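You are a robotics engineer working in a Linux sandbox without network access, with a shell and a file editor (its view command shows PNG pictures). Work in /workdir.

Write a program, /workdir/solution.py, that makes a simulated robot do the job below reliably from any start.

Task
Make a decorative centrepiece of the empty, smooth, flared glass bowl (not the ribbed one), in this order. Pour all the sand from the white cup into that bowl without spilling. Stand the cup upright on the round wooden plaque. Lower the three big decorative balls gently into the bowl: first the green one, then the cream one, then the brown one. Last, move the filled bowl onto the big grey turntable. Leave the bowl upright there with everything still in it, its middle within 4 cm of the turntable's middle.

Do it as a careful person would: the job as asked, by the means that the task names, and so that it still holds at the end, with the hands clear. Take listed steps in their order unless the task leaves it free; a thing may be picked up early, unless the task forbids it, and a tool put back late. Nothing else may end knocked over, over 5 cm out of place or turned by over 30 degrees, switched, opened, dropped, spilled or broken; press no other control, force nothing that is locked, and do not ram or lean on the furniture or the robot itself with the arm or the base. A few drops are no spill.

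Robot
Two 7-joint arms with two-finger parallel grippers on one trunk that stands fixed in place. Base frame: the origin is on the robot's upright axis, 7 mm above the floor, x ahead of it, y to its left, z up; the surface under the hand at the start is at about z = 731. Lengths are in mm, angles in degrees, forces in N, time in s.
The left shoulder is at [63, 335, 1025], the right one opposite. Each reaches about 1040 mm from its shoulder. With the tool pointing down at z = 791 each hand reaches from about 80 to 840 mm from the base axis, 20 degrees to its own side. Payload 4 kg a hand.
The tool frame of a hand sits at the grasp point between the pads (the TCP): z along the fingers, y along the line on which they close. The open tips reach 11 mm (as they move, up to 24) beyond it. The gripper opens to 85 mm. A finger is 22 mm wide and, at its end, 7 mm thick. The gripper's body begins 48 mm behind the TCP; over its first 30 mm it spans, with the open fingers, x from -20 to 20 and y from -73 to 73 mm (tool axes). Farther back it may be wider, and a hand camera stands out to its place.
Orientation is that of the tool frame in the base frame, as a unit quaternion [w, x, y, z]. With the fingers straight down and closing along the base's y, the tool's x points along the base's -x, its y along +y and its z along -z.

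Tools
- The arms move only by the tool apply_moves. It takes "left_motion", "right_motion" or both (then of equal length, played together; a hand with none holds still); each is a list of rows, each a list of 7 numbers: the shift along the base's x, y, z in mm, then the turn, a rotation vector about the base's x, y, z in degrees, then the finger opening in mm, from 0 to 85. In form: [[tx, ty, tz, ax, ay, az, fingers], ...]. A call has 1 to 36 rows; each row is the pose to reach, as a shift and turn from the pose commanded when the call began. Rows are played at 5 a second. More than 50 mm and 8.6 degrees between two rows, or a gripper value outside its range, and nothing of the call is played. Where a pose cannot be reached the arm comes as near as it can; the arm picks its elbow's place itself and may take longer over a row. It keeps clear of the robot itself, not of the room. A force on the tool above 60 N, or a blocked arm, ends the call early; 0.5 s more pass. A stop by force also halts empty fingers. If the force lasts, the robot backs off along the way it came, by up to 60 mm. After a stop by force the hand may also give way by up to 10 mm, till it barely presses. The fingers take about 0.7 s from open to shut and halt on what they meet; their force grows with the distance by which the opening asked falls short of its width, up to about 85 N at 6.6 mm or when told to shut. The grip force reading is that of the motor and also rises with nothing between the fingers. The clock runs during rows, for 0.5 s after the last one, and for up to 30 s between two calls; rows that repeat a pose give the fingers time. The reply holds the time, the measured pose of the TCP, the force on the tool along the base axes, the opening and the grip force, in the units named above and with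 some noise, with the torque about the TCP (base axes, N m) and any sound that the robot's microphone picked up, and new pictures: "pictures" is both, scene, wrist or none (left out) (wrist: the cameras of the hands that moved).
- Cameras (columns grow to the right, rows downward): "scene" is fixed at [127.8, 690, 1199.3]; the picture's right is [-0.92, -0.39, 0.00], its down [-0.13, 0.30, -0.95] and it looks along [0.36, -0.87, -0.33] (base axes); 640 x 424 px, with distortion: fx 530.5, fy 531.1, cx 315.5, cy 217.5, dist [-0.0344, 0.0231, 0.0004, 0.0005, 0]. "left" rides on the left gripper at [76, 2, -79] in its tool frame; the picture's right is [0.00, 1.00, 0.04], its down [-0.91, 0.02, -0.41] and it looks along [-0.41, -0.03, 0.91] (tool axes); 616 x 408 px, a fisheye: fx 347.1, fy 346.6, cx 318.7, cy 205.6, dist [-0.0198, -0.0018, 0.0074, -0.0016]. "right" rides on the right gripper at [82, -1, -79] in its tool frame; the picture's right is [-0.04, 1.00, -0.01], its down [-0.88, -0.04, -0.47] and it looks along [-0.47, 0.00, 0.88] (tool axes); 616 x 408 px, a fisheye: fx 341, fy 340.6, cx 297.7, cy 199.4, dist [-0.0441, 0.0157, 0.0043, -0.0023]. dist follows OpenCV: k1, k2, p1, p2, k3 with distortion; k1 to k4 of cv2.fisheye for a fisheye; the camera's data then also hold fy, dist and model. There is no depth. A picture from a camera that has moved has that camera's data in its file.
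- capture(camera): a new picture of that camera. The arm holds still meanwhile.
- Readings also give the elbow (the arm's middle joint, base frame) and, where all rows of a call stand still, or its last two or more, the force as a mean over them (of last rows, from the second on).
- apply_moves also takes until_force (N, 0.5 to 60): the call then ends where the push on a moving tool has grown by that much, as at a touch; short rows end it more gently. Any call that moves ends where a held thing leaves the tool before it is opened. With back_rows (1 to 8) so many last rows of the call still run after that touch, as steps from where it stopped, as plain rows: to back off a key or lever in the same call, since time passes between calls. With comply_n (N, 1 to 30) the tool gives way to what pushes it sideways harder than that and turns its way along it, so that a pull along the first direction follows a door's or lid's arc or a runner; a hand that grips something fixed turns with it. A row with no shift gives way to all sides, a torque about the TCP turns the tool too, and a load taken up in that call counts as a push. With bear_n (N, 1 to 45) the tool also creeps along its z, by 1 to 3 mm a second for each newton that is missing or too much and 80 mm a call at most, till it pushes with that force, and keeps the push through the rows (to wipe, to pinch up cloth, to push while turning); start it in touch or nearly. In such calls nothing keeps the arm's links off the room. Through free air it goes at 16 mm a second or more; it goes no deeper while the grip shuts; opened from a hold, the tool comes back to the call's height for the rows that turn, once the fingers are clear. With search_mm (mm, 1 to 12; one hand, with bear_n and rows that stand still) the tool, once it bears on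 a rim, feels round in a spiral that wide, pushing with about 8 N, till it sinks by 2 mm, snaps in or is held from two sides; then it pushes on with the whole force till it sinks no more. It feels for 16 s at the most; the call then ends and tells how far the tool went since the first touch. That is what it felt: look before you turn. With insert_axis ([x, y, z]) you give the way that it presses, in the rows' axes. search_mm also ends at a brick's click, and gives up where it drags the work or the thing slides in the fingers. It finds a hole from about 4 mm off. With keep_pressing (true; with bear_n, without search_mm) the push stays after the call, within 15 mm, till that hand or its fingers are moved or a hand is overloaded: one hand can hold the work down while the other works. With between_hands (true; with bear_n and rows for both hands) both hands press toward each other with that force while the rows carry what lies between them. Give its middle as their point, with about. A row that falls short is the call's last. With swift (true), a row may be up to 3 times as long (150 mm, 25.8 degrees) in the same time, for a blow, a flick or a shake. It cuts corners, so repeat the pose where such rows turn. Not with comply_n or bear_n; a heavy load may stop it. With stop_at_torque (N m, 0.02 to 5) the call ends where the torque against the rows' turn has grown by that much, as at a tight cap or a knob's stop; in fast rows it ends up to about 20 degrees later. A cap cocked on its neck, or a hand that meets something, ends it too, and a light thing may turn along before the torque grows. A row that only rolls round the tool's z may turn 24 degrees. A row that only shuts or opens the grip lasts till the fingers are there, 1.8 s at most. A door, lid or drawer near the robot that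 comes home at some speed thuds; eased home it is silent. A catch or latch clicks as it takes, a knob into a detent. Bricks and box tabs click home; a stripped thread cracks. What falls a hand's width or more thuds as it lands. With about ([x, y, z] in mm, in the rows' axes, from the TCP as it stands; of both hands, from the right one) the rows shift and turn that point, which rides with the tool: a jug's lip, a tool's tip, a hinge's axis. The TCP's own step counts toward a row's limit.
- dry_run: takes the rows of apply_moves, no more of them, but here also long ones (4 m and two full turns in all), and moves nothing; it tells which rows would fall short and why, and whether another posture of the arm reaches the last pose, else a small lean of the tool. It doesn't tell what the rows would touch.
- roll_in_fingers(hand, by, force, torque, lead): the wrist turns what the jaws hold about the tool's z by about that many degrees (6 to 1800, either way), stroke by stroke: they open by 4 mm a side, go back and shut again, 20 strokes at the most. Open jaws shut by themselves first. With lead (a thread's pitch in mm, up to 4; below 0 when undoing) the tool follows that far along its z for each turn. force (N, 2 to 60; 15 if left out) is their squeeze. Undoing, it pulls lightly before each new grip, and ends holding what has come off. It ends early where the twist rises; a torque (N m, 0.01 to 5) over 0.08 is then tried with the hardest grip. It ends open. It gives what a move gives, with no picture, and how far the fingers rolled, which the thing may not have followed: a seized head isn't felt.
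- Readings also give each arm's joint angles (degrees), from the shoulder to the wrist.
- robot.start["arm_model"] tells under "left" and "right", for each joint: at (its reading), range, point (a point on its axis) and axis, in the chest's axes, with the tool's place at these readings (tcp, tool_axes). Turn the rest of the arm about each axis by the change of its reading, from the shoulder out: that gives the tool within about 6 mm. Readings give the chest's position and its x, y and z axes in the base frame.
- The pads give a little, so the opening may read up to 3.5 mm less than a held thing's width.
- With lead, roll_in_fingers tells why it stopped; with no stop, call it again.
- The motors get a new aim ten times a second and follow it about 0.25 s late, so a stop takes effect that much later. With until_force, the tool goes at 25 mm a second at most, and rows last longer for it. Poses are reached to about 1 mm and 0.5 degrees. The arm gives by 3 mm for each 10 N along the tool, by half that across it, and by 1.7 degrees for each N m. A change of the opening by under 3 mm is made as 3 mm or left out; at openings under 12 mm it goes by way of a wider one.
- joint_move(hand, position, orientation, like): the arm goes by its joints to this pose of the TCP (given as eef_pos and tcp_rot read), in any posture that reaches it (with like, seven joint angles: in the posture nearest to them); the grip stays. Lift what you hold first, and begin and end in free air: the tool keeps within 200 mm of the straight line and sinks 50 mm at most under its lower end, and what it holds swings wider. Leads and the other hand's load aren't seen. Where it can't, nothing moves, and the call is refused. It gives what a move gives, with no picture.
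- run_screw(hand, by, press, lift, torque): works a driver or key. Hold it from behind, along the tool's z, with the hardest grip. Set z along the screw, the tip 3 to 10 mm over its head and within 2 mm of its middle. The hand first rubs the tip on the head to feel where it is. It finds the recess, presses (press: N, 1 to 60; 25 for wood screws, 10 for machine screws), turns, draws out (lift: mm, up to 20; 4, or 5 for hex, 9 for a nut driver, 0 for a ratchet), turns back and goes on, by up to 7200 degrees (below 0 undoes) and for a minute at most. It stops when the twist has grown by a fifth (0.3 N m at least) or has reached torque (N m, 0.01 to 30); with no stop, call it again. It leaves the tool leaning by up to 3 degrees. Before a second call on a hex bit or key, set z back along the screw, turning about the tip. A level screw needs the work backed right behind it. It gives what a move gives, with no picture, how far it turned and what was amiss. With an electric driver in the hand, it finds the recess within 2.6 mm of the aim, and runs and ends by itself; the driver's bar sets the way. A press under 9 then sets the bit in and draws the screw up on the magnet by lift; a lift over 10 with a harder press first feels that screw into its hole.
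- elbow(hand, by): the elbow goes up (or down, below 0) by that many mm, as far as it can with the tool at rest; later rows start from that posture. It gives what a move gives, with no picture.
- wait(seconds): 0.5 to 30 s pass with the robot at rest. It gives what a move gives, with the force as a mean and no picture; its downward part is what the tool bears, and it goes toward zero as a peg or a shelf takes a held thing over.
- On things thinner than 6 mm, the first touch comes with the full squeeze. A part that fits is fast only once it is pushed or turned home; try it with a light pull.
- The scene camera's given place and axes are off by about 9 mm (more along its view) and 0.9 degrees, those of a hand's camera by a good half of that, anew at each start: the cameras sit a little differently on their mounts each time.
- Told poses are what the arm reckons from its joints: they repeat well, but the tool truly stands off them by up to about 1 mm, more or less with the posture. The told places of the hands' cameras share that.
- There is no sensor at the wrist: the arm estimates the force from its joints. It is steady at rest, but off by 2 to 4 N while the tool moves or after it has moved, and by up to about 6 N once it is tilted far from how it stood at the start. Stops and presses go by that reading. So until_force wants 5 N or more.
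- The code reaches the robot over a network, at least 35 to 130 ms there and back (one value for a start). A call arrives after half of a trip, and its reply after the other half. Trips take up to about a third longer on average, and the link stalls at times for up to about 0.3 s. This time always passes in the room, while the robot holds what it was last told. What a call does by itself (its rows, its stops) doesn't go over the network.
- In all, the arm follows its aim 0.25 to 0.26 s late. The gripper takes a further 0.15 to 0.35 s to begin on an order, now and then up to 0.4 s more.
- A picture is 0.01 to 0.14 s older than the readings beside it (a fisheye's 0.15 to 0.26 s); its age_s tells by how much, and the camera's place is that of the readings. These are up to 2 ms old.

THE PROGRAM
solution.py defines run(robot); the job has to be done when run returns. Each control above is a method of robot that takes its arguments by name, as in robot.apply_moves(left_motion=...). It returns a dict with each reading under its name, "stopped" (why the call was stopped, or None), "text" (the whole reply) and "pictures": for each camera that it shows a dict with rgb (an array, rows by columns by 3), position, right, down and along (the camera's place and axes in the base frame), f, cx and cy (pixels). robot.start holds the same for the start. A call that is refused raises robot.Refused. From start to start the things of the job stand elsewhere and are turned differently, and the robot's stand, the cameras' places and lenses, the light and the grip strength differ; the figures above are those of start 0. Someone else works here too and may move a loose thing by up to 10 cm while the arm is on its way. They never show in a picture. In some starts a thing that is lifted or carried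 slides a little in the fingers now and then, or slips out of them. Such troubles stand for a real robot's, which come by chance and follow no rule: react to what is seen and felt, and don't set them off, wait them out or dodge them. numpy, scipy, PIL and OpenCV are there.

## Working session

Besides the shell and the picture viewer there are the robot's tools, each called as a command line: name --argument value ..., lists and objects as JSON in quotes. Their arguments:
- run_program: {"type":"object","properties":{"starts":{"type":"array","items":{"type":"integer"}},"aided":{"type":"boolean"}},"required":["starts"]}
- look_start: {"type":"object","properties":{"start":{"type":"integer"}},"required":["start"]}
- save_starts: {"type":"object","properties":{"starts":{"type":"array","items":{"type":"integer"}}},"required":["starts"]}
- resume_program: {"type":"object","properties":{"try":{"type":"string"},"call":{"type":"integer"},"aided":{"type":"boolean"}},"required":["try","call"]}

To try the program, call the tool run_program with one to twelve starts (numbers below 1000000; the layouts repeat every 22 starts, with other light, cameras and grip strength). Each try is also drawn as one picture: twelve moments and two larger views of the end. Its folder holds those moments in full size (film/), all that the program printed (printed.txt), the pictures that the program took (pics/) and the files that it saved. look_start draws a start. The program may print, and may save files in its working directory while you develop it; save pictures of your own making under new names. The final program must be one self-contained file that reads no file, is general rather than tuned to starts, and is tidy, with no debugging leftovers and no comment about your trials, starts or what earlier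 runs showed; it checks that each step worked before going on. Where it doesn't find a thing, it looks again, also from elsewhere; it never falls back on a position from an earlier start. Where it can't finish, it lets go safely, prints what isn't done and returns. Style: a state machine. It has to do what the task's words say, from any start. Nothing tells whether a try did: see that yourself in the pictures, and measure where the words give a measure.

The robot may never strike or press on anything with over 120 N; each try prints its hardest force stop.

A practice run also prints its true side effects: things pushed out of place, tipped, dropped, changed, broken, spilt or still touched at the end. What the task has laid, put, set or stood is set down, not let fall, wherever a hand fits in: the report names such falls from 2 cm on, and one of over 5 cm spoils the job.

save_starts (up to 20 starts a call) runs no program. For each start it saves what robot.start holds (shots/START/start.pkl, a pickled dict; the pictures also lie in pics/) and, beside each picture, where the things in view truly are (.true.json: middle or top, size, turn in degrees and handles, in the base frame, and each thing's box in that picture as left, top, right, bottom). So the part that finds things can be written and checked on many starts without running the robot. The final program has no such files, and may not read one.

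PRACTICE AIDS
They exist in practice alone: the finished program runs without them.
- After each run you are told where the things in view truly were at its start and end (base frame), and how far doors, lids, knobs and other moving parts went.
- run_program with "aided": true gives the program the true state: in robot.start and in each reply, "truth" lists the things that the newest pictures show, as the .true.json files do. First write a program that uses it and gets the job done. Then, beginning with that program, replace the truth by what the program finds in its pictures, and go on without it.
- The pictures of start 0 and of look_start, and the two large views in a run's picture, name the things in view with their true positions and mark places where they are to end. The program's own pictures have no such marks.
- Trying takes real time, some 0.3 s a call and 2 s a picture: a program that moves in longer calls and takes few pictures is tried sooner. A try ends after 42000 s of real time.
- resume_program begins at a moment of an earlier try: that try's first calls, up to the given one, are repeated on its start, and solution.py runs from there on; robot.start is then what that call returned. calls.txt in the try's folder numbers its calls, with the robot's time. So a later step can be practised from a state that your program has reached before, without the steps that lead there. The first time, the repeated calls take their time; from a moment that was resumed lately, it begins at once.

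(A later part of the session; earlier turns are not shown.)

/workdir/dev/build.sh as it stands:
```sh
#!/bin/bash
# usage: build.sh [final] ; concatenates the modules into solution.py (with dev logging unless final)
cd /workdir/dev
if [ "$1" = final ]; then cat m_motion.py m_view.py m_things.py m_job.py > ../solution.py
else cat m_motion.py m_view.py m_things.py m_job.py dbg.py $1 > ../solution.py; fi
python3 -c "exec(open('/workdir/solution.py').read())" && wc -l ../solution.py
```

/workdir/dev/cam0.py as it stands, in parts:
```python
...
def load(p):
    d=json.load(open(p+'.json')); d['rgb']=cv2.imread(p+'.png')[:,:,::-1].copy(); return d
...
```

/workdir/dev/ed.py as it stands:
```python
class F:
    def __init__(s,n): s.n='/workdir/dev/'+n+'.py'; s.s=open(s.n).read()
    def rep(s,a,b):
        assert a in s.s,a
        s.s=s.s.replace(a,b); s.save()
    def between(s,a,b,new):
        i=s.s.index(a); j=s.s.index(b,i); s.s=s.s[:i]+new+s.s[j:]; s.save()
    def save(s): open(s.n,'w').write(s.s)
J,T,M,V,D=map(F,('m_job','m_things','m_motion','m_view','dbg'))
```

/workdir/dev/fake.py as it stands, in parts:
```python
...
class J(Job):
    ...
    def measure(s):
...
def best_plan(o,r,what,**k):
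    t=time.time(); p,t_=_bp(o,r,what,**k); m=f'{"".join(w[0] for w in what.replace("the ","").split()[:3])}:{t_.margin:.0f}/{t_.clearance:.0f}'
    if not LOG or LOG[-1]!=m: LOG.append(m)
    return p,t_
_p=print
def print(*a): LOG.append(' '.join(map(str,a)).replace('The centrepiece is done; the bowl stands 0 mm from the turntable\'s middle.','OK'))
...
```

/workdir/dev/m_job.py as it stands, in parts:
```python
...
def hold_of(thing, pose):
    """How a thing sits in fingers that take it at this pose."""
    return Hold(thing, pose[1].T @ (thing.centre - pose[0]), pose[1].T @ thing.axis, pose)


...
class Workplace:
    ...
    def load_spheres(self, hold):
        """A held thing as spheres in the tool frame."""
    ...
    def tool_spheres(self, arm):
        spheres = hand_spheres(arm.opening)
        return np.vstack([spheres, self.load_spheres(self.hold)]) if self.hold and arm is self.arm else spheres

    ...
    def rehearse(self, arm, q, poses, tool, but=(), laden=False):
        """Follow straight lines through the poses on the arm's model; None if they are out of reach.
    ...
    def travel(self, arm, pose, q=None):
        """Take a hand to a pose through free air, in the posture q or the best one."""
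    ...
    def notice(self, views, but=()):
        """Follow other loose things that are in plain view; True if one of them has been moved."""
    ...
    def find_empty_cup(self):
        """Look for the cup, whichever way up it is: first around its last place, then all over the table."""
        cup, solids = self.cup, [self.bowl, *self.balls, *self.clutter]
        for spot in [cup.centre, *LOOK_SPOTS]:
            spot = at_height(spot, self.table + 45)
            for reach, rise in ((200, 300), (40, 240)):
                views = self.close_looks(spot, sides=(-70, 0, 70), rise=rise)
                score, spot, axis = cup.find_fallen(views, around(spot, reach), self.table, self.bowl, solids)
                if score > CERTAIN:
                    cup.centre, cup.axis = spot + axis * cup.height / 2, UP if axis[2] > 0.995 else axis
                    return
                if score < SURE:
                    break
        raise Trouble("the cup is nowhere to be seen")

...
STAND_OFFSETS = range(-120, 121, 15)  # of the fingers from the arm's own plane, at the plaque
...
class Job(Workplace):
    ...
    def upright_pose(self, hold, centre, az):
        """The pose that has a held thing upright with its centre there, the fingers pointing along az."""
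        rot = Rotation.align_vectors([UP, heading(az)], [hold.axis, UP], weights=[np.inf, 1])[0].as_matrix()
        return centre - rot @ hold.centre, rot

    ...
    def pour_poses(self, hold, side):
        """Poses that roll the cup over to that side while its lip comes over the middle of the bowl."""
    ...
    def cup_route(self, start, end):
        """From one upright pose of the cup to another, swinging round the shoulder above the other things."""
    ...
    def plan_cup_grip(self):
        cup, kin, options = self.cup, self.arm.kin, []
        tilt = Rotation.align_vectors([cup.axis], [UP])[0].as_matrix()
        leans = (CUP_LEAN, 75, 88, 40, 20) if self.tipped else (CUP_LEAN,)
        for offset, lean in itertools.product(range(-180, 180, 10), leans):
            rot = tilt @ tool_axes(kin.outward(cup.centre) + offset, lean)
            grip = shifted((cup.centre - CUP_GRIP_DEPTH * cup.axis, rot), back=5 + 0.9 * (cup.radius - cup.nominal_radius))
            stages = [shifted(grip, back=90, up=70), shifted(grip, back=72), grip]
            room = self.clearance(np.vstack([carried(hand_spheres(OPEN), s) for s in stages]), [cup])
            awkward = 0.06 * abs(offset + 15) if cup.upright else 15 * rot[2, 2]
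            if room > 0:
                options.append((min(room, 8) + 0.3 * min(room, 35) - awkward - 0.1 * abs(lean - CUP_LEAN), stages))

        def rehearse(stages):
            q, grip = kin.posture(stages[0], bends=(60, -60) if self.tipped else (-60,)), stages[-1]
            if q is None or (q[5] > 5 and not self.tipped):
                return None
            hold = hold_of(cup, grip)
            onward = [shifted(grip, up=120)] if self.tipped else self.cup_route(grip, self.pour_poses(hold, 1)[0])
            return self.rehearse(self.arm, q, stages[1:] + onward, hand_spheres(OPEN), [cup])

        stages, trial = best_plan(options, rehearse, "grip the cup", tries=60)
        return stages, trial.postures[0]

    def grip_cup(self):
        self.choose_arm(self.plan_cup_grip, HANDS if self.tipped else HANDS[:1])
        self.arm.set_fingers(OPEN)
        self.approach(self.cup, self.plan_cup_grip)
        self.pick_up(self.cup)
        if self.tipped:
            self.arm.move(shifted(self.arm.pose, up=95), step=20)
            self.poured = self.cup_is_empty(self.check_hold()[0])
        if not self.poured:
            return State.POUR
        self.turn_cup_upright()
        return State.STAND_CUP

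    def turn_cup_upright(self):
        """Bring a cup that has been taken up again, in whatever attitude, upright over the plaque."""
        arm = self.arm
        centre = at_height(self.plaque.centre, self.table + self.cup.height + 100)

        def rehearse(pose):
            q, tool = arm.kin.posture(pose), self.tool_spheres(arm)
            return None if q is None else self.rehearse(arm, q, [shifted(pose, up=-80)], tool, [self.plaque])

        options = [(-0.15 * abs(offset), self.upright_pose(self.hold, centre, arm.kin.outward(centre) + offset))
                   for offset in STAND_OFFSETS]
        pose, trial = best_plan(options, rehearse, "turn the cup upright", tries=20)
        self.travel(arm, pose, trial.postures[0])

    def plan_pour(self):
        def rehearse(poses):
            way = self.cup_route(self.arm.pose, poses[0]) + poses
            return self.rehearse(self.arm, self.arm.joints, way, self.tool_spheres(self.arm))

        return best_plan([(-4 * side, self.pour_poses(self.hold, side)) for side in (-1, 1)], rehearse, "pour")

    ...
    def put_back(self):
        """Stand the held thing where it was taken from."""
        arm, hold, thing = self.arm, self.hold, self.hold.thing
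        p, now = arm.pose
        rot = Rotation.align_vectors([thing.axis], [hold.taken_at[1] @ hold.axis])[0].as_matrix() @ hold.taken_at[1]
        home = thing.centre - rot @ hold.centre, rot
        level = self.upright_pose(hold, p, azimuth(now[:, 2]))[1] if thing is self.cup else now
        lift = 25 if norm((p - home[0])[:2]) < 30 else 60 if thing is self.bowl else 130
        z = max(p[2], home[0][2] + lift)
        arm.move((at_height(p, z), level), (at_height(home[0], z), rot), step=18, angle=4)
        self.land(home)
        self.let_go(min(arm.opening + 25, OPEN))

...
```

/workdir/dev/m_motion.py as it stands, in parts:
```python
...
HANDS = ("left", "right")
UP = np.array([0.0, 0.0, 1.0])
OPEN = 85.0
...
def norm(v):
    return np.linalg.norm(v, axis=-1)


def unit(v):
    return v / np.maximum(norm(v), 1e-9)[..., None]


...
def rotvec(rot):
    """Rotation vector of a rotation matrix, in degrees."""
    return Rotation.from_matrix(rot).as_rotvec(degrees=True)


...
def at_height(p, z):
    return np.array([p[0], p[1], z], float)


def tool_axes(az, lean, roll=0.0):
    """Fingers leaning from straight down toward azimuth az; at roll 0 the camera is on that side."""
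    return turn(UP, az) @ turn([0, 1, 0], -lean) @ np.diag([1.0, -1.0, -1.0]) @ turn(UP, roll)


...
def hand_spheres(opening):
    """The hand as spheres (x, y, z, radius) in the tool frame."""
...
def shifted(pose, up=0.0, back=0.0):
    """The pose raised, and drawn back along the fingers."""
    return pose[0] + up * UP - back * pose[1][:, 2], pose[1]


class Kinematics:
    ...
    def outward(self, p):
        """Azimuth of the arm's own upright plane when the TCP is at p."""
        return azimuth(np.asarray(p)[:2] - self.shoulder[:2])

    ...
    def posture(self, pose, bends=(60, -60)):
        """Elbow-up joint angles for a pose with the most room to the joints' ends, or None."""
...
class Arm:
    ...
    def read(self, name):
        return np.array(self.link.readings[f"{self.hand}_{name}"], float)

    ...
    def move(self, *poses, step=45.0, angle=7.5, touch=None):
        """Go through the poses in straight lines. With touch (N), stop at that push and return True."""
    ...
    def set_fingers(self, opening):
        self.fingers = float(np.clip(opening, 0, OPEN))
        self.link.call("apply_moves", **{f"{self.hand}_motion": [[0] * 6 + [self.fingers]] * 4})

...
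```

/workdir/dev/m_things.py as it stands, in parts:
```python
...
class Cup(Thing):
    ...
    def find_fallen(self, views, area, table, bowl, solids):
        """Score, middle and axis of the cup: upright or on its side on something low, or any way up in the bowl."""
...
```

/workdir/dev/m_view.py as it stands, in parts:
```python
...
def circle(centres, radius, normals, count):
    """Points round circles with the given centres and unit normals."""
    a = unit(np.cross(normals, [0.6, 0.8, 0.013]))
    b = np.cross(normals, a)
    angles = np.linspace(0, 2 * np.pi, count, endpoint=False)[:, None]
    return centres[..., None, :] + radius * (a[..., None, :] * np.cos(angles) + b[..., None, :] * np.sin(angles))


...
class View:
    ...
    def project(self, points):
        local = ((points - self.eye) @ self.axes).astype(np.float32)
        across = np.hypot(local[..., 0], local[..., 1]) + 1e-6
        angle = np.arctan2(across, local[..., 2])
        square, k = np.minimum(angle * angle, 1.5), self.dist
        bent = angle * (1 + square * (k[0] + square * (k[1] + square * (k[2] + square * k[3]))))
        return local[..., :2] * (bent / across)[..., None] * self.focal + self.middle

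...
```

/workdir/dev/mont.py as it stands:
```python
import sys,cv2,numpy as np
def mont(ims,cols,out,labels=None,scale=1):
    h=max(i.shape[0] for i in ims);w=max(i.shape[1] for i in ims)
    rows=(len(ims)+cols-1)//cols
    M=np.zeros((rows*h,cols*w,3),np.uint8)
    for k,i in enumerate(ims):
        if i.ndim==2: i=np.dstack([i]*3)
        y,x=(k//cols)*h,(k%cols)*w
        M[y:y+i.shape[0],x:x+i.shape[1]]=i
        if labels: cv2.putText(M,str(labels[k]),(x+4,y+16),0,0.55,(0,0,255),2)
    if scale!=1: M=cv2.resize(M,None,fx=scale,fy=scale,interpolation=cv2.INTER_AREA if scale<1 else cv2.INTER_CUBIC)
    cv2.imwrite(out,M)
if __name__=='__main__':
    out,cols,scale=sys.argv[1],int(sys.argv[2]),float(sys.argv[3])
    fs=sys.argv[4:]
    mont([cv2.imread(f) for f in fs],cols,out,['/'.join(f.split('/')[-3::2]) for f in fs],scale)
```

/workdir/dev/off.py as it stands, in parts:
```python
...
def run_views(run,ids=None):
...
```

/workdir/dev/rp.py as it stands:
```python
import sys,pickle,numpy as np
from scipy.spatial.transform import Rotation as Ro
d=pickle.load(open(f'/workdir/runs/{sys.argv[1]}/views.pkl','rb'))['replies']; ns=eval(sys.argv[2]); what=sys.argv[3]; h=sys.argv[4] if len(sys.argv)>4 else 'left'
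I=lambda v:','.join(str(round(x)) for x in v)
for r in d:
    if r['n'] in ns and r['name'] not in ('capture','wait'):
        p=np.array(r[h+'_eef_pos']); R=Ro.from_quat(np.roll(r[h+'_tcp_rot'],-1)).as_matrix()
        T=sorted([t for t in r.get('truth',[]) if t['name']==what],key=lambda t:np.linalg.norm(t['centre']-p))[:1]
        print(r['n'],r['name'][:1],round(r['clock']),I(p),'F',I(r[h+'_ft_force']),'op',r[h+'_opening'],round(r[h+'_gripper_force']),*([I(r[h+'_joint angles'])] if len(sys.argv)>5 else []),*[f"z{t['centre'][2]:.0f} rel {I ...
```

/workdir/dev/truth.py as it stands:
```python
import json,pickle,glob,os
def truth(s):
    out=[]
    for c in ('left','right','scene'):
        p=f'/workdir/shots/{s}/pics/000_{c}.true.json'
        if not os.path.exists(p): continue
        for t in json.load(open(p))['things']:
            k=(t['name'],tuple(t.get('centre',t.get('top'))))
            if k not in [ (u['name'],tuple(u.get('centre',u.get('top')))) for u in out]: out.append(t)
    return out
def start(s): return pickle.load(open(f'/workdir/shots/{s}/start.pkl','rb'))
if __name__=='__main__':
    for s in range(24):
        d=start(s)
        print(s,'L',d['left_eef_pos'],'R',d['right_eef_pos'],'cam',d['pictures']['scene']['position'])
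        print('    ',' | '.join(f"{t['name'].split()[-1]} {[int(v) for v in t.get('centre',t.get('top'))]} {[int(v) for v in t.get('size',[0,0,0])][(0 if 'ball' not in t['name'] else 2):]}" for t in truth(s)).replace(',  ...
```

```bash
cd /workdir/dev && python3 - <<'E'
from ed import *
J.between("    def turn_cup_upright(self):","    def plan_pour(self):",'''    def over_plaque(self, hold):
        """A pose, and its posture, from which a cup held like that can go down upright onto the plaque; or None."""
        arm, tool = self.arm, np.vstack([hand_spheres(OPEN), self.load_spheres(hold)])
        centre = at_height(self.plaque.centre, self.table + self.cup.height + 100)
        for offset in sorted(STAND_OFFSETS, key=abs):
            pose = self.upright_pose(hold, centre, arm.kin.outward(centre) + offset)
            q = arm.kin.posture(pose)
            trial = q is not None and self.rehearse(arm, q, [shifted(pose, up=-85)], tool, [self.plaque, self.cup])
            if trial and trial.clearance > 6 and trial.margin > 5:
                return pose, q
        return None

''')
J.rep("        self.turn_cup_upright()\n","""        goal = self.over_plaque(self.hold)
        if goal is not None:
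            self.travel(self.arm, *goal)
""")
J.between("        def rehearse(stages):\n            q, grip = kin.posture","        stages, trial = best_plan(options, rehearse, \"grip the cup\"",'''        def rehearse(stages):
            grip, hold = stages[-1], hold_of(cup, stages[-1])
            q = kin.posture(stages[0], bends=(60, -60) if self.tipped else (-60,))
            if q is None or (self.over_plaque(hold) is None if self.tipped else q[5] > 5):
                return None
            onward = [shifted(grip, up=120)] if self.tipped else self.cup_route(grip, self.pour_poses(hold, 1)[0])
            return self.rehearse(self.arm, q, stages[1:] + onward, hand_spheres(OPEN), [cup])

''')
E
cat > t10.py <<'E'
src=open('/workdir/dev/fake.py').read().split("if __name__")[0]; exec(src)
for n in (2,5,9,14,0,1,3,4):
    j=J(n); j.measure(); out=[]
    for h in HANDS:
        j.arm=j.arms[h]; j.helper=j.arms['left' if h=='right' else 'right']
        for lean in (20,40,60,75,82,88):
            rot=tool_axes(0,lean); hold=hold_of(j.cup,shifted((j.cup.centre-25*UP,rot),back=5))
            out.append(f"{h[0]}{lean}:{'ok' if j.over_plaque(hold) else '--'}")
    _p(n,*out)
j=J(9); j.measure(); j.tipped=True; c=j.cup; c.axis=unit(np.array([54.2,16.6,6.2])); c.centre=np.array([667.5,-96,760.5])+c.axis*c.height/2
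for h in HANDS:
    j.arm=j.arms[h]; j.helper=j.arms['left' if h=='right' else 'right']
    try: st,q=j.plan_cup_grip(); _p(h,st[-1][1][:,2]@c.axis,q)
    except Trouble as t: _p(t)
E
python3 t10.py; time timeout 500 python3 fake2.py 'range(4)'
```

```text
2 l20:-- l40:ok l60:ok l75:ok l82:ok l88:ok r20:ok r40:ok r60:ok r75:ok r82:ok r88:ok
5 l20:-- l40:ok l60:ok l75:ok l82:ok l88:ok r20:ok r40:ok r60:ok r75:ok r82:ok r88:ok
9 l20:ok l40:ok l60:ok l75:ok l82:ok l88:ok r20:ok r40:ok r60:ok r75:ok r82:ok r88:ok
14 l20:-- l40:ok l60:ok l75:ok l82:ok l88:ok r20:ok r40:ok r60:ok r75:ok r82:ok r88:ok
0 l20:ok l40:ok l60:ok l75:ok l82:ok l88:ok r20:ok r40:ok r60:ok r75:ok r82:ok r88:ok
1 l20:ok l40:ok l60:ok l75:ok l82:ok l88:ok r20:ok r40:ok r60:ok r75:ok r82:ok r88:ok
3 l20:ok l40:ok l60:ok l75:ok l82:ok l88:ok r20:ok r40:ok r60:ok r75:ok r82:ok r88:ok
4 l20:ok l40:ok l60:ok l75:ok l82:ok l88:ok r20:ok r40:ok r60:ok r75:ok r82:ok r88:ok
left -0.03489949670250118 [ 32.3  60.4   0.   30.1  -3.2  79.4 -48.3]
right -0.03489949670250112 [ 30.9  55.1   0.   43.3  16.9  81.9 -17.5]
17 tilt 21 cup [710.  25.] az 132 up False GRIP_CUP: there is no clear way to grip the cup mm 12
19 tilt 21 cup [674. 199.] az 123 up False GRIP_CUP: there is no clear way to grip the cup mm 8
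real	1m43.494s
user	1m43.541s
sys	0m0.100s
```

```bash
cd /workdir/dev && python3 mkhook.py 023_start11 "self.tipped=True; self.cup.colour,self.cup.colour_depth=sand_or_grey,0; self.arm.fingers=self.arm.opening; self.hold=Hold(self.cup,np.array([22,0,-8.]),UP,self.arm.pose); return State.RECOVER" && ./build.sh hook.py; grep -n "DROP" -A2 /workdir/runs/023_start9/log.txt | cut -c1-100
```

```text
1971 ../solution.py
41:[69 160s] DROP way 10 18
42-[70 162s]   ! apply_moves ['heard: thud'] [ 584.1 -121.   909.9] [ 1.3 -0.7  0.9] 85.3
43-[70 162s] TRUE slid white cup apply_moves [-92.4 -80.7 101.3] tilt 83 op 85.3 0.0
```

resume_program --try "023_start11" --call 56 --aided true

```text
start 11: the program ran to its end; ended at 881 s after 347 calls; force stops 0; side effects: sand cup tipped; sand cup was dropped, not set down; picture: runs/024_start11/film.png
truly, at the start (base frame, mm): sand cup middle [488.0, 452.0, 837.0], turned -139.0 degrees; flared bowl middle [810.0, 96.0, 842.0], turned -87.0 degrees; round wooden plaque middle [496.0, -350.0, 799.0], turned -100.0 degrees; decorative ball middle [589.0, 237.0, 828.0], turned -176.0 degrees; decorative ball middle [536.0, -49.0, 828.0], turned 0.0 degrees; decorative ball middle [576.0, -170.0, 828.0], turned 167.0 degrees; turntable top [817.0, -250.0, 821.0], turned -87.0 degrees
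truly, at the end (base frame, mm): sand cup middle [826.0, 58.0, 863.0], turned -17.0 degrees; flared bowl middle [829.0, 69.0, 842.0], turned -95.0 degrees; round wooden plaque middle [496.0, -350.0, 799.0], turned -100.0 degrees; decorative ball middle [627.0, 271.0, 828.0], turned -165.0 degrees; decorative ball middle [536.0, -49.0, 828.0], turned 0.0 degrees; decorative ball middle [576.0, -170.0, 828.0], turned 167.0 degrees; turntable top [817.0, -250.0, 821.0], turned -87.0 degrees
truly, parts that move: turntable plate turns from 0 (shut) to 360 (open) degrees: -0 at the start, -0 to -0 on the way, -0 at the end; loaded glue stick slides from 0 (shut) to 104 (open) mm: 31.2 at the start, 31.2 to 31.2 on the way, 31.2 at the end; wire stand turns from 0 (shut) to 60 (open) degrees: 0.3 at the start, 0.3 to 0.3 on the way, 0.3 at the end; glue gun trigger turns from 0 (shut) to 18 (open) degrees: -0 at the start, -0 to -0 on the way, -0 at the end; black can trigger turns from 0 (shut) to 17 (open) degrees: -0 at the start, -0 to -0 on the way, -0 at the end
RECOVER: stopped in row 13 (left hand): the arm was blocked; the commanded pose is now the measured one
RECOVER: the cup is nowhere to be seen
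RECOVER: the cup is nowhere to be seen
RECOVER: the cup is nowhere to be seen
RECOVER: the cup is nowhere to be seen
Not done: pour the sand into the bowl; stand the cup on the plaque; lower the green ball into the bowl; lower the cream ball into the bowl; lower the brown ball into the bowl; move the bowl onto the turntable
```

```bash
cd /workdir/dev && head -24 /workdir/runs/024_start11/log.txt | cut -c1-190; python3 rp.py 024_start11 'range(1,8)' 'sand cup' left
```

```text
[0 136s] STATE recover
[2 141s]   ! apply_moves ['the left forearm leant on something, up to 47 N', 'hardest press of base, trunk or arm so far: 31 N', 'stopped in row 13 (left hand): the arm was blocked'] [ 799.9
[2 141s] TRUE slid white cup apply_moves [ 13.1 -11.8 -69.2] tilt 61 op 61.2 0.1
[2 141s] TRUE moved flared bowl apply_moves [829.  69. 842.] by 33 tcp [ 800.  101. 1009.]
[2 141s] TRUE moved decorative ball apply_moves [649. 267. 828.] by 67 tcp [ 800.  101. 1009.]
[2 141s] PRINT RECOVER: stopped in row 13 (left hand): the arm was blocked; the commanded pose is now the measured one
[2 141s] STATE recover
[3 143s]   ! wait ['hardest press of base, trunk or arm so far: 31 N'] [ 800.2  101.4 1009.2] [ 0.5 -0.7 -1.3] 61.2
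[3 143s] TRUE moved decorative ball wait [627. 271. 828.] by 22 tcp [ 800.  101. 1009.]
[4 145s]   ! apply_moves ['hardest press of base, trunk or arm so far: 31 N'] [ 800.2  101.3 1009.2] [ 0.5 -0.6 -1.3] 85.1
[5 148s]   ! joint_move ['hardest press of base, trunk or arm so far: 31 N'] [ 800.2  101.2 1009.2] [ 0.4 -0.9 -1.5] 85.1
[6 149s]   ! joint_move ['hardest press of base, trunk or arm so far: 31 N'] [ 776.9  108.8 1090.1] [ 1.4 -0.9 -0.7] 85.1
[7 158s]   ! joint_move ['hardest press of base, trunk or arm so far: 31 N'] [ 756.4  179.3 1038.6] [ 0.4  1.  -1.8] 85.1
[8 159s]   ! wait ['hardest press of base, trunk or arm so far: 31 N'] [ 756.4  179.6 1038.4] [ 0.4  1.  -1.9] 85.1
[10 162s]   ! joint_move ['hardest press of base, trunk or arm so far: 31 N'] [ 704.6  141.8 1028.1] [ 1.   0.5 -1. ] 85.1
[11 163s]   ! wait ['hardest press of base, trunk or arm so far: 31 N'] [ 704.9  141.8 1027.7] [ 1.   0.7 -1.2] 85.1
[13 165s]   ! joint_move ['hardest press of base, trunk or arm so far: 31 N'] [ 727.6   81.8 1038. ] [ 0.7  0.3 -1.8] 85.1
[14 166s]   ! wait ['hardest press of base, trunk or arm so far: 31 N'] [ 727.7   82.1 1038.4] [ 0.7  0.4 -1.7] 85.1
[15 166s]    dropped v [0, 1, 2] 0.45 [813.7  76.7 897.6] [21.8 46.6 24.5] tilt 65 [([826.0, 58.0, 863.0], 61)]
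[16 176s]   ! joint_move ['hardest press of base, trunk or arm so far: 31 N'] [ 764.9  139.9 1039.3] [ 0.1  0.6 -1.1] 85.1
[17 178s]   ! wait ['hardest press of base, trunk or arm so far: 31 N'] [ 764.8  139.8 1039.4] [ 0.1  0.5 -1.2] 85.1
[19 180s]   ! joint_move ['hardest press of base, trunk or arm so far: 31 N'] [ 719.3  108.3 1027. ] [-0.4 -0.3 -1.1] 85.1
[20 181s]   ! wait ['hardest press of base, trunk or arm so far: 31 N'] [ 719.4  108.5 1026.3] [-0.3 -0.2 -1.2] 85.1
[22 184s]   ! joint_move ['hardest press of base, trunk or arm so far: 31 N'] [ 737.2   55.8 1039.6] [ 0.2 -1.4  0.5] 85.1
2 a 141 800,101,1009 F 1,0,-1 op 61.2 0 z864 rel 102,-105,-46 t61
4 a 145 800,101,1009 F 0,-1,-1 op 85.1 0 z864 rel 102,-106,-46 t61
5 j 148 800,101,1009 F 0,-1,-2 op 85.1 0 z863 rel 102,-106,-47 t61
6 j 149 777,109,1090 F 1,-1,-1 op 85.1 0 z863 rel 171,-150,-70 t61
7 j 158 756,179,1039 F 0,1,-2 op 85.1 0 z863 rel 3,54,218 t61
```

```bash
cd /workdir/dev && python3 - <<'E'
from ed import *
J.rep("""        arm.move((at_height(p, z), level), (at_height(home[0], z), rot), step=18, angle=4)
""","""        way = (at_height(p, z), level), (at_height(home[0], z), rot)
        trial = self.rehearse(arm, arm.joints, way, self.tool_spheres(arm))
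        if thing is self.bowl or (trial and trial.clearance > 0 and norm(rotvec(level @ now.T)) < 60):
            arm.move(*way, step=18, angle=4)
        else:
            self.travel(arm, way[1])
""")
J.rep("""                score, spot, axis = cup.find_fallen(""","""                self.notice(views, [cup])
                score, spot, axis = cup.find_fallen(""")
E
sed -i 's/self.arm.fingers=self.arm.opening;/self.arm.fingers=70;/' hook.py; ./build.sh hook.py
```

```text
1977 ../solution.py
```

resume_program --try "023_start11" --call 56 --aided true

```text
start 11: the program ran to its end; ended at 163 s after 10 calls; force stops 0; side effects: sand cup tipped; sand cup is still touched; picture: runs/025_start11/film.png
truly, at the start (base frame, mm): sand cup middle [488.0, 452.0, 837.0], turned -139.0 degrees; flared bowl middle [810.0, 96.0, 842.0], turned -87.0 degrees; round wooden plaque middle [496.0, -350.0, 799.0], turned -100.0 degrees; decorative ball middle [589.0, 237.0, 828.0], turned -176.0 degrees; decorative ball middle [536.0, -49.0, 828.0], turned 0.0 degrees; decorative ball middle [576.0, -170.0, 828.0], turned 167.0 degrees; turntable top [817.0, -250.0, 821.0], turned -87.0 degrees
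truly, at the end (base frame, mm): sand cup middle [324.0, 555.0, 1141.0], turned -57.0 degrees; flared bowl middle [810.0, 96.0, 842.0], turned -87.0 degrees; round wooden plaque middle [496.0, -350.0, 799.0], turned -100.0 degrees; decorative ball middle [589.0, 237.0, 828.0], turned -176.0 degrees; decorative ball middle [536.0, -49.0, 828.0], turned 0.0 degrees; decorative ball middle [576.0, -170.0, 828.0], turned 167.0 degrees; turntable top [817.0, -250.0, 821.0], turned -87.0 degrees
truly, parts that move: black can trigger turns from 0 (shut) to 17 (open) degrees: -0 at the start, -0 to -0 on the way, -0 at the end; turntable plate turns from 0 (shut) to 360 (open) degrees: -0 at the start, -0 to -0 on the way, -0 at the end; wire stand turns from 0 (shut) to 60 (open) degrees: 0.3 at the start, 0.3 to 0.3 on the way, 0.3 at the end; glue gun trigger turns from 0 (shut) to 18 (open) degrees: -0 at the start, -0 to -0 on the way, -0 at the end; loaded glue stick slides from 0 (shut) to 104 (open) mm: 31.2 at the start, 31.2 to 31.2 on the way, 31.2 at the end
RECOVER: there is no clear way for the left arm
RECOVER: there is no clear way for the left arm
RECOVER: there is no clear way for the left arm
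RECOVER: there is no clear way for the left arm
RECOVER: there is no clear way for the left arm
While letting go: there is no clear way for the left arm
Not done: pour the sand into the bowl; stand the cup on the plaque; lower the green ball into the bowl; lower the cream ball into the bowl; lower the brown ball into the bowl; move the bowl onto the turntable
```

```bash
cd /workdir/dev && wc -l m_*.py && head -8 /workdir/runs/025_start11/log.txt | cut -c1-200; python3 - <<'E'
import pickle
for run in ('024','025'):
    d=pickle.load(open(f'/workdir/runs/{run}_start11/views.pkl','rb'))['replies']
    for r in d[:2]: print(run,r['n'],r['name'],r['left_opening'],r['left_gripper_force'],[(t['centre'],t['tilt']) for t in r['truth'] if t['name']=='sand cup'])
E
grep -n "def put_back" -A42 m_job.py
```

```text
 1020 m_job.py
  300 m_motion.py
  383 m_things.py
  170 m_view.py
 1873 total
[0 137s] STATE recover
[1 139s] PRINT RECOVER: there is no clear way for the left arm
[1 139s] STATE recover
[2 141s] PRINT RECOVER: there is no clear way for the left arm
[2 141s] STATE recover
[3 143s] PRINT RECOVER: there is no clear way for the left arm
[3 143s] STATE recover
[4 145s] PRINT RECOVER: there is no clear way for the left arm
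024 1 wait 70.4 0.0 [([808.0, 84.0, 865.0], 61)]
024 2 apply_moves 61.2 0.1 [([826.0, 58.0, 864.0], 61)]
025 1 wait 72.5 9.6 [([813.0, 94.0, 1008.0], 135)]
025 2 wait 72.5 9.9 [([813.0, 94.0, 1008.0], 135)]
940:    def put_back(self):
941-        """Stand the held thing where it was taken from."""
942-        arm, hold, thing = self.arm, self.hold, self.hold.thing
943-        p, now = arm.pose
944-        rot = Rotation.align_vectors([thing.axis], [hold.taken_at[1] @ hold.axis])[0].as_matrix() @ hold.taken_at[1]
945-        home = thing.centre - rot @ hold.centre, rot
946-        level = self.upright_pose(hold, p, azimuth(now[:, 2]))[1] if thing is self.cup else now
947-        lift = 25 if norm((p - home[0])[:2]) < 30 else 60 if thing is self.bowl else 130
948-        z = max(p[2], home[0][2] + lift)
949-        way = (at_height(p, z), level), (at_height(home[0], z), rot)
950-        trial = self.rehearse(arm, arm.joints, way, self.tool_spheres(arm))
951-        if thing is self.bowl or (trial and trial.clearance > 0 and norm(rotvec(level @ now.T)) < 60):
952-            arm.move(*way, step=18, angle=4)
953-        else:
954-            self.travel(arm, way[1])
955-        self.land(home)
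956-        self.let_go(min(arm.opening + 25, OPEN))
957-
958-    def free_hand(self):
959-        """Put back what is still held, open the fingers and draw the hand clear. True if a thing was dropped."""
960-        arm, hold = self.arm, self.hold
961-        self.link.call("wait", seconds=1.5)
962-        if hold and arm.squeezes():
963-            self.put_back()
964-            return False
965-        if hold:
966-            p, rot = arm.pose
967-            self.shift(hold.thing, at_height(p + rot @ hold.centre, hold.thing.centre[2]))
968-            self.hold = None
969-        if self.table is not None and arm.pose[0][2] < self.table + 170:
970-            arm.set_fingers(max(arm.opening + 12, RIM_OPENING))
971-            arm.move(shifted(arm.pose, back=60), shifted(arm.pose, back=80, up=60), step=15)
972-        return hold is not None
973-
974-    def recover(self):
975-        """Free the hand and find the things of the next step again."""
976-        dropped = self.free_hand()
977-        self.arm.set_fingers(OPEN)
978-        self.park(self.helper)
979-        if not self.surveyed:
980-            return State.SURVEY
981-        return self.recover_cup(dropped) if self.next_step() is State.GRIP_CUP else self.recover_bowl()
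982-
```

```bash
cd /workdir/dev && sed -i 's/self.arm.fingers=70;/self.arm.set_fingers(OPEN);/' hook.py && grep -c "set_fingers(OPEN)" hook.py && ./build.sh hook.py
```

```text
1
1977 ../solution.py
```

resume_program --try "023_start11" --call 56 --aided true

```text
start 11: the program ran to its end; ended at 496 s after 225 calls; force stops 0; side effects: none; picture: runs/026_start11/film.png
truly, at the start (base frame, mm): sand cup middle [488.0, 452.0, 837.0], turned -139.0 degrees; flared bowl middle [810.0, 96.0, 842.0], turned -87.0 degrees; round wooden plaque middle [496.0, -350.0, 799.0], turned -100.0 degrees; decorative ball middle [589.0, 237.0, 828.0], turned -176.0 degrees; decorative ball middle [536.0, -49.0, 828.0], turned 0.0 degrees; decorative ball middle [576.0, -170.0, 828.0], turned 167.0 degrees; turntable top [817.0, -250.0, 821.0], turned -87.0 degrees
truly, at the end (base frame, mm): sand cup middle [498.0, -349.0, 850.0], turned -143.0 degrees; flared bowl middle [819.0, -250.0, 869.0], turned -109.0 degrees; round wooden plaque middle [496.0, -350.0, 799.0], turned -100.0 degrees; decorative ball middle [811.0, -267.0, 870.0], turned 144.0 degrees; decorative ball middle [830.0, -212.0, 910.0], turned -64.0 degrees; decorative ball middle [859.0, -276.0, 921.0], turned 176.0 degrees; turntable top [817.0, -250.0, 821.0], turned -89.0 degrees
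truly, parts that move: black can trigger turns from 0 (shut) to 17 (open) degrees: -0 at the start, -0 to -0 on the way, -0 at the end; turntable plate turns from 0 (shut) to 360 (open) degrees: -0 at the start, -2.1 to -0 on the way, -1.9 at the end; wire stand turns from 0 (shut) to 60 (open) degrees: 0.3 at the start, 0.3 to 0.3 on the way, 0.3 at the end; glue gun trigger turns from 0 (shut) to 18 (open) degrees: -0 at the start, -0 to -0 on the way, -0 at the end; loaded glue stick slides from 0 (shut) to 104 (open) mm: 31.2 at the start, 31.2 to 31.2 on the way, 31.2 at the end; gold can trigger turns from 0 (shut) to 17 (open) degrees: -0 at the start, -0 to -0 on the way, -0 at the end; outlet switch turns from -14 (shut) to 14 (open) degrees: 14 at the start, 14 to 14 on the way, 14 at the end
The centrepiece is done; the bowl stands 2 mm from the turntable's middle.
```

```bash
cd /workdir/dev && ./build.sh && timeout 560 python3 fake.py 0 'range(0,22,3)' 0 q; cp m_*.py dbg.py ../bak/
```

```text
1959 ../solution.py
```

run_program --starts '[23,24,27,28,29,30,31,32,33,34,35,36]' --aided true

```text
start 23: the simulator could not run this start; take another

start 24: the simulator could not run this start; take another

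start 27: the simulator could not run this start; take another

start 28: the simulator could not run this start; take another

start 29: the simulator could not run this start; take another

start 30: the simulator could not run this start; take another

start 31: the simulator could not run this start; take another

start 32: the simulator could not run this start; take another

start 33: the simulator could not run this start; take another

start 34: the simulator could not run this start; take another

start 35: the simulator could not run this start; take another

start 36: the simulator could not run this start; take another
```

```bash
df -h /workdir /tmp | cat; du -sh /workdir/runs; free -m; ps aux --sort=-rss | head -5 | cut -c1-160; ls /workdir/runs | tail -4
```

```text
Filesystem      Size  Used Avail Use% Mounted on
/dev/vda        252G  3.7G   78G   5% /
/dev/vda        252G  3.7G   78G   5% /
2.2G	/workdir/runs
               total        used        free      shared  buff/cache   available
Mem:            3983         351        3605          13         258        3632
Swap:              0           0           0
USER       PID %CPU %MEM    VSZ   RSS TTY      STAT START   TIME COMMAND
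root         1  0.3  0.3  66412 14284 ?        S<Ll 11:38   1:37 /process_api --firecracker-init --addr 0.0.0.0:2024 --max-ws-buffer-size 32768 --block-local-co
agent     7222  0.0  0.1   7112  4196 ?        R    20:18   0:00 ps aux --sort=-rss
agent     7214  0.0  0.0   6444  3644 ?        S    20:18   0:00 bash /dev/fd/3
027_start33
027_start34
027_start35
027_start36
```

run_program --starts '[37,38]' --aided true

```text
start 37: the program ran to its end; ended at 457 s after 247 calls; force stops 0; side effects: none; picture: runs/028_start37/film.png
truly, at the start (base frame, mm): sand cup middle [399.0, 434.0, 771.0], turned 120.0 degrees; flared bowl middle [760.0, 135.0, 775.0], turned -87.0 degrees; round wooden plaque middle [472.0, -295.0, 735.0], turned -121.0 degrees; decorative ball middle [538.0, 207.0, 762.0], turned 101.0 degrees; decorative ball middle [481.0, 40.0, 762.0], turned -81.0 degrees; decorative ball middle [526.0, -106.0, 762.0], turned 70.0 degrees; turntable top [767.0, -187.0, 756.0], turned -87.0 degrees
truly, at the end (base frame, mm): sand cup middle [465.0, -292.0, 782.0], turned 130.0 degrees; flared bowl middle [767.0, -188.0, 801.0], turned -108.0 degrees; round wooden plaque middle [473.0, -296.0, 735.0], turned -121.0 degrees; decorative ball middle [760.0, -205.0, 804.0], turned 69.0 degrees; decorative ball middle [778.0, -153.0, 839.0], turned -143.0 degrees; decorative ball middle [806.0, -211.0, 850.0], turned 72.0 degrees; turntable top [767.0, -187.0, 756.0], turned -91.0 degrees
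truly, parts that move: turntable plate turns from 0 (shut) to 360 (open) degrees: 0 at the start, -3.8 to 0 on the way, -3.8 at the end; black can trigger turns from 0 (shut) to 17 (open) degrees: -0 at the start, -0 to -0 on the way, -0 at the end; loaded glue stick slides from 0 (shut) to 97 (open) mm: 29 at the start, 29 to 29 on the way, 29 at the end; wire stand turns from 0 (shut) to 60 (open) degrees: -0 at the start, -0 to -0 on the way, 0 at the end; glue gun trigger turns from 0 (shut) to 18 (open) degrees: -0 at the start, -0 to -0 on the way, -0 at the end; outlet switch turns from -14 (shut) to 14 (open) degrees: 14 at the start, 14 to 14 on the way, 14 at the end; gold can trigger turns from 0 (shut) to 17 (open) degrees: -0 at the start, -0 to -0 on the way, -0 at the end
The centrepiece is done; the bowl stands 2 mm from the turntable's middle.

start 38: the program ran to its end; ended at 704 s after 359 calls; force stops 0; side effects: none; picture: runs/028_start38/film.png
truly, at the start (base frame, mm): sand cup middle [463.0, 268.0, 785.0], turned -7.0 degrees; flared bowl middle [697.0, 50.0, 789.0], turned -90.0 degrees; round wooden plaque middle [508.0, -320.0, 749.0], turned 59.0 degrees; decorative ball middle [511.0, 67.0, 776.0], turned 67.0 degrees; decorative ball middle [379.0, -47.0, 776.0], turned 159.0 degrees; decorative ball middle [433.0, -182.0, 776.0], turned 72.0 degrees; turntable top [687.0, -272.0, 770.0], turned -90.0 degrees
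truly, at the end (base frame, mm): sand cup middle [512.0, -327.0, 797.0], turned 33.0 degrees; flared bowl middle [684.0, -272.0, 815.0], turned -114.0 degrees; round wooden plaque middle [509.0, -321.0, 749.0], turned 59.0 degrees; decorative ball middle [675.0, -288.0, 817.0], turned 75.0 degrees; decorative ball middle [698.0, -238.0, 853.0], turned 105.0 degrees; decorative ball middle [719.0, -299.0, 864.0], turned 74.0 degrees; turntable top [687.0, -272.0, 770.0], turned -90.0 degrees
truly, parts that move: black can trigger turns from 0 (shut) to 17 (open) degrees: -0 at the start, -0 to -0 on the way, -0 at the end; turntable plate turns from 0 (shut) to 360 (open) degrees: 0 at the start, -0.8 to 0 on the way, -0.8 at the end; outlet switch turns from -14 (shut) to 14 (open) degrees: 14 at the start, 14 to 14 on the way, 14 at the end; loaded glue stick slides from 0 (shut) to 97 (open) mm: 29.1 at the start, 29.1 to 29.1 on the way, 29.1 at the end; wire stand turns from 0 (shut) to 60 (open) degrees: -0 at the start, -0 to -0 on the way, -0 at the end; glue gun trigger turns from 0 (shut) to 18 (open) degrees: -0 at the start, -0 to -0 on the way, -0 at the end; gold can trigger turns from 0 (shut) to 17 (open) degrees: -0 at the start, -0 to -0 on the way, -0 at the end
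INSPECT: the wooden plaque is not to be seen where it was
The centrepiece is done; the bowl stands 4 mm from the turntable's middle.
```

```bash
cd /workdir/dev && ls /workdir/runs/027_start23; grep -n "STATE\|TRUE\|PRINT" /workdir/runs/028_start38/log.txt | cut -c1-150 | tail -22; grep -B8 -A14 "PRINT INSPECT" /workdir/runs/028_start38/log.txt | cut -c1-170; grep "TRUE" /workdir/runs/028_start37/log.txt | cut -c1-150
```

```text
pics
printed.txt
solution.py
1:[0 0s] STATE survey
12:[35 100s] STATE grip_cup
23:[48 126s] STATE pour
37:[69 170s] STATE stand_cup
60:[92 206s] STATE grip_ball
72:[106 228s] STATE lower_ball
87:[126 257s] STATE grip_ball
97:[142 284s] STATE lower_ball
114:[162 315s] STATE grip_ball
124:[177 345s] STATE lower_ball
144:[197 373s] STATE grip_bowl
159:[219 414s] STATE set_bowl
167:[235 456s] STATE inspect
181:[248 485s] PRINT INSPECT: the wooden plaque is not to be seen where it was
182:[248 485s] STATE recover
194:[300 605s] STATE grip_cup
210:[321 644s] STATE stand_cup
234:[345 676s] STATE inspect
249:[359 704s] PRINT The centrepiece is done; the bowl stands 4 mm from the turntable's middle.
[242 468s]   inbowl brown ball True [ 36.5 -27.7  91.6] err [-1.6  0.1  0.2]
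[242 468s]    find cream ball v [66, 67] 0.31@0 0.29@17 0.24@37 0.22@23 [ 725.8 -299.3  856.7] r 32.9 err [ 5.8 -0.3 -7.3]
[242 468s]   inbowl cream ball False [ 0.5 37.9 81.5] err [-15.6   4.6   1.2]
[242 468s]    find cream ball v [66, 67] 0.27@0 0.14@252 0.13@20 0.11@163 [ 755.2 -313.8  779.7] r 32.9 err [ 80.2 -25.8 -37.3]
[242 468s]    find green ball v [66, 67] 0.57@0 0.57@0 0.34@67 0.31@72 [ 672.9 -287.5  817. ] r 32.4 err [-2.1  0.5 -0. ]
[242 468s]   inbowl green ball True [ -8.9 -16.3  44.4] err [-2.1  0.5 -0. ]
[248 485s]    find wooden plaque v [68, 69] 0.20@0 0.13@20 0.12@22 0.09@26 [ 517.3 -319.9  753.5] r 57.9 err [8.3 1.1 4.5]
[248 485s]   sight wooden plaque NONE
[248 485s] PRINT INSPECT: the wooden plaque is not to be seen where it was
[248 485s] STATE recover
[259 511s]    find flared bowl v [71] 0.47@0 0.33@130 0.30@108 0.27@116 [ 682.8 -270.8  863.7] r 86.2 err [-1.2  1.2  3.7]
[259 511s]   sight flared bowl 0.47 moved 1.1 err [-1.1  1.2  3.7]
[259 511s]    find wooden plaque v [70, 71, 72] 0.24@0 0.15@15 0.14@14 0.12@22 [ 515.7 -318.6  753.5] r 57.8 err [6.7 2.4 4.5]
[259 511s]   sight wooden plaque NONE
[259 511s]    find turntable v [71] 0.28@0 0.24@96 0.19@127 0.17@88 [ 781.6 -251.6  769. ] r 115.5 err [94.6 20.4 -1. ]
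[259 511s]   sight turntable 0.24 moved 1.9 err [-0.   2.1 -1. ]
[259 511s]    dropped v [70, 71, 72] 0.80 [ 506.7 -324.9  798. ] [ 0.4 -0.1 57. ] tilt 0 [([507.0, -326.0, 797.0], 0)]
[265 533s]    find wooden plaque v [73, 74] 0.16@0 0.14@22 0.13@23 0.10@296 [ 516.5 -320.8  753.5] r 57.8 err [7.5 0.2 4.5]
[294 591s]    find wooden plaque v [75, 76, 77, 78, 79, 80, 81, 82, 83] 0.41@0 0.23@272 0.20@302 0.15@471 [ 510.6 -320.3  752. ] r 57.8 err [1.6 0.7 3. ]
[300 605s]    find wooden plaque v [84, 85] 0.18@0 0.12@16 0.11@10 0.11@17 [ 516.7 -319.8  752. ] r 57.8 err [7.7 1.2 3. ]
[300 605s]   sight wooden plaque NONE
[300 605s] STATE grip_cup
[300 605s]   plan grip the cup margin 40 clear 38 qend [ 47.  47.  -6.  88.  39. -17. -26.] 0.0s
[59 146s] TRUE slid white cup apply_moves [ 3.3 -0.7  0.7] tilt 25 op 67.3 8.8
[74 166s] TRUE slid white cup apply_moves [ 3.2 -0.8 -1.9] tilt 7 op 66.0 12.6
[152 283s] TRUE slid cream ball apply_moves [-7.8  0.4  1.6] tilt 19 op 65.6 18.1
```

```bash
cd /workdir/dev && cat > t11.py <<'E'
from off import *
V=list(run_views('028_start38',(68,69,84)).values()); ims=[]
for v in V:
    im=v.rgb[:,:,::-1].copy(); c=v.project(np.array([509,-321,760.])).astype(int); x0,y0=max(c[0]-120,0),max(c[1]-110,0)
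    im=cv2.resize(im[y0:y0+220,x0:x0+240],None,fx=2.5,fy=2.5,interpolation=cv2.INTER_CUBIC)
    for cc,rad,col in (((509,-321,753.5),57.9,(0,200,0)),):
        for p in (v.project(circle(np.array(cc),rad,UP,24))-[x0,y0])*2.5: cv2.circle(im,(int(p[0]),int(p[1])),1,col,-1)
    ims.append(im)
mont(ims,3,'/workdir/v/a.png',['']*3,1)
E
python3 t11.py; grep "find wooden\|table " /workdir/runs/028_start38/log.txt | cut -c1-170 | head -12; for r in /workdir/runs/019_* /workdir/runs/028_start37; do grep "find wooden" $r/log.txt | sed -n '1p;$p' | cut -d']' -f3- | sed 's/ 0\.[0-9]*@[1-9][0-9]*//g' | tr '\n' ' '; echo; done
```

```text
[29 70s]    find turntable v [0, 1, 2, 3, 4, 5, 6, 7, 8] 0.46@0 0.31@18 0.24@253 0.22@263 [ 686.9 -271.2  769. ] r 115.5 err [-0.1  0.8 -1. ]
[29 70s]    find wooden plaque v [0, 1, 2, 3, 4, 5, 6, 7, 8] 0.50@0 0.45@6 0.27@279 [ 510.  -317.7  753.5] r 57.8 err [2.  2.3 4.5]
[35 100s]   table 747.0 {'left': array([ 2.7,  5.8,  6.8, -0.6, -0.6, -0.6]), 'right': array([ 0.3,  3. , -7.5,  0.2,  0.1,  0.4])} [('spray can', array([810. , 120. , 96
[72 175s]    find wooden plaque v [20] 0.33@0 0.18@12 0.13@13 [ 508.8 -324.8  753.5] r 57.8 err [ 0.8 -4.8  4.5]
[72 175s]    find turntable v [20] 0.31@0 0.28@10 0.24@9 0.23@21 [ 685.5 -273.2  769. ] r 115.5 err [-1.5 -1.2 -1. ]
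[72 175s]   sight turntable 0.31 moved 2.5 err [-1.6 -1.2 -1. ]
[77 183s]    find wooden plaque v [21, 22] 0.60@0 0.43@6 0.43@11 0.31@11 [ 510.  -324.4  753.5] r 57.9 err [ 2.  -4.4  4.5]
[77 183s]    find turntable v [22] 0.46@0 0.40@12 0.26@26 0.25@8 [ 685.7 -272.2  769. ] r 115.5 err [-1.3 -0.2 -1. ]
[77 183s]   sight turntable 0.46 moved 1.6 err [-1.3 -0.2 -1. ]
[82 188s]    find wooden plaque v [23, 24] 0.59@0 0.26@16 0.24@15 0.20@19 [ 506.9 -321.4  753.5] r 57.9 err [-1.1 -1.4  4.5]
[91 202s]    find wooden plaque v [25, 26] 0.34@0 0.29@11 0.24@14 0.15@20 [ 504.3 -321.9  753.5] r 57.8 err [-4.7 -0.9  4.5]
[201 384s]    find turntable v [57] 0.27@0 0.14@102 0.12@177 0.12@16 [ 685.  -270.4  769. ] r 115.5 err [-2.   1.6 -1. ]
 0.73@0 [ 503.2 -292.8  793. ] r 62.7 err [ 1.2  0.2 -1. ]  0.42@0 [ 504.1 -295.   793. ] r 62.6 err [ 1.1 -1.  -1. ] 
 0.67@0 [ 416.2 -362.8  810.2] r 63.0 err [-0.8  0.2  1.2]  0.37@0 [ 416.2 -362.7  810.2] r 63.0 err [-0.8  0.3  1.2] 
 0.77@0 [ 495.4 -227.5  778.7] r 61.2 err [ 0.4 -0.5  0.7]  0.37@0 [ 488.3 -229.9  778.7] r 61.2 err [-6.7 -1.9  0.7] 
 0.71@0 [ 498.1 -364.3  779.1] r 61.4 err [ 1.1 -1.3 -0.9]  0.36@0 [ 498.7 -364.4  779.1] r 61.4 err [ 0.7 -1.4 -0.9] 
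 0.75@0 [ 473.7 -296.   735.5] r 57.7 err [ 1.7 -1.   0.5]  0.42@0 [ 471.7 -296.2  735.5] r 57.6 err [-0.3 -1.2  0.5] 
 0.76@0 [ 510.3 -320.5  750.3] r 58.7 err [ 2.3 -0.5  1.3]  0.80@0 [ 507.  -319.2  750.3] r 58.7 err [-1.   0.8  1.3] 
 0.69@0 [ 513.8 -213.1  730.2] r 56.5 err [-0.2  0.9  3.2]  0.37@0 [ 507.2 -208.5  730.1] r 56.5 err [-6.8  5.5  3.1] 
 0.71@0 [ 496.8 -265.1  716.9] r 56.0 err [-4.2  5.9 -1.1]  0.46@0 [ 493.8 -269.1  716.9] r 56.0 err [-7.2  1.9 -1.1] 
 0.75@0 [ 472.8 -311.4  738.5] r 58.4 err [ 4.8 -1.4  1.5]  0.39@0 [ 466.9 -309.7  738.5] r 58.3 err [-1.1  0.3  1.5] 
 0.73@0 [ 428.8 -296.4  814.9] r 62.9 err [-0.2 -0.4  0.9]  0.27@0 [ 424.6 -291.4  814.8] r 62.8 err [-4.4  4.6  0.8] 
 0.74@0 [ 407.6 -361.3  805.6] r 64.5 err [ 3.6  0.7 -1.4]  0.31@0 [ 406.1 -363.7  805.5] r 64.5 err [ 2.1 -1.7 -1.5] 
 0.68@0 [ 377.3 -427.4  803.8] r 64.9 err [0.3 3.6 1.8]  0.39@0 [ 377.1 -432.9  803.7] r 64.9 err [ 0.1 -1.9  1.7] 
 0.75@0 [ 471.3 -294.3  738.2] r 57.5 err [-0.7  0.7  3.2]  0.34@0 [ 471.6 -293.7  738.2] r 57.6 err [-1.4  2.3  3.2] 
```

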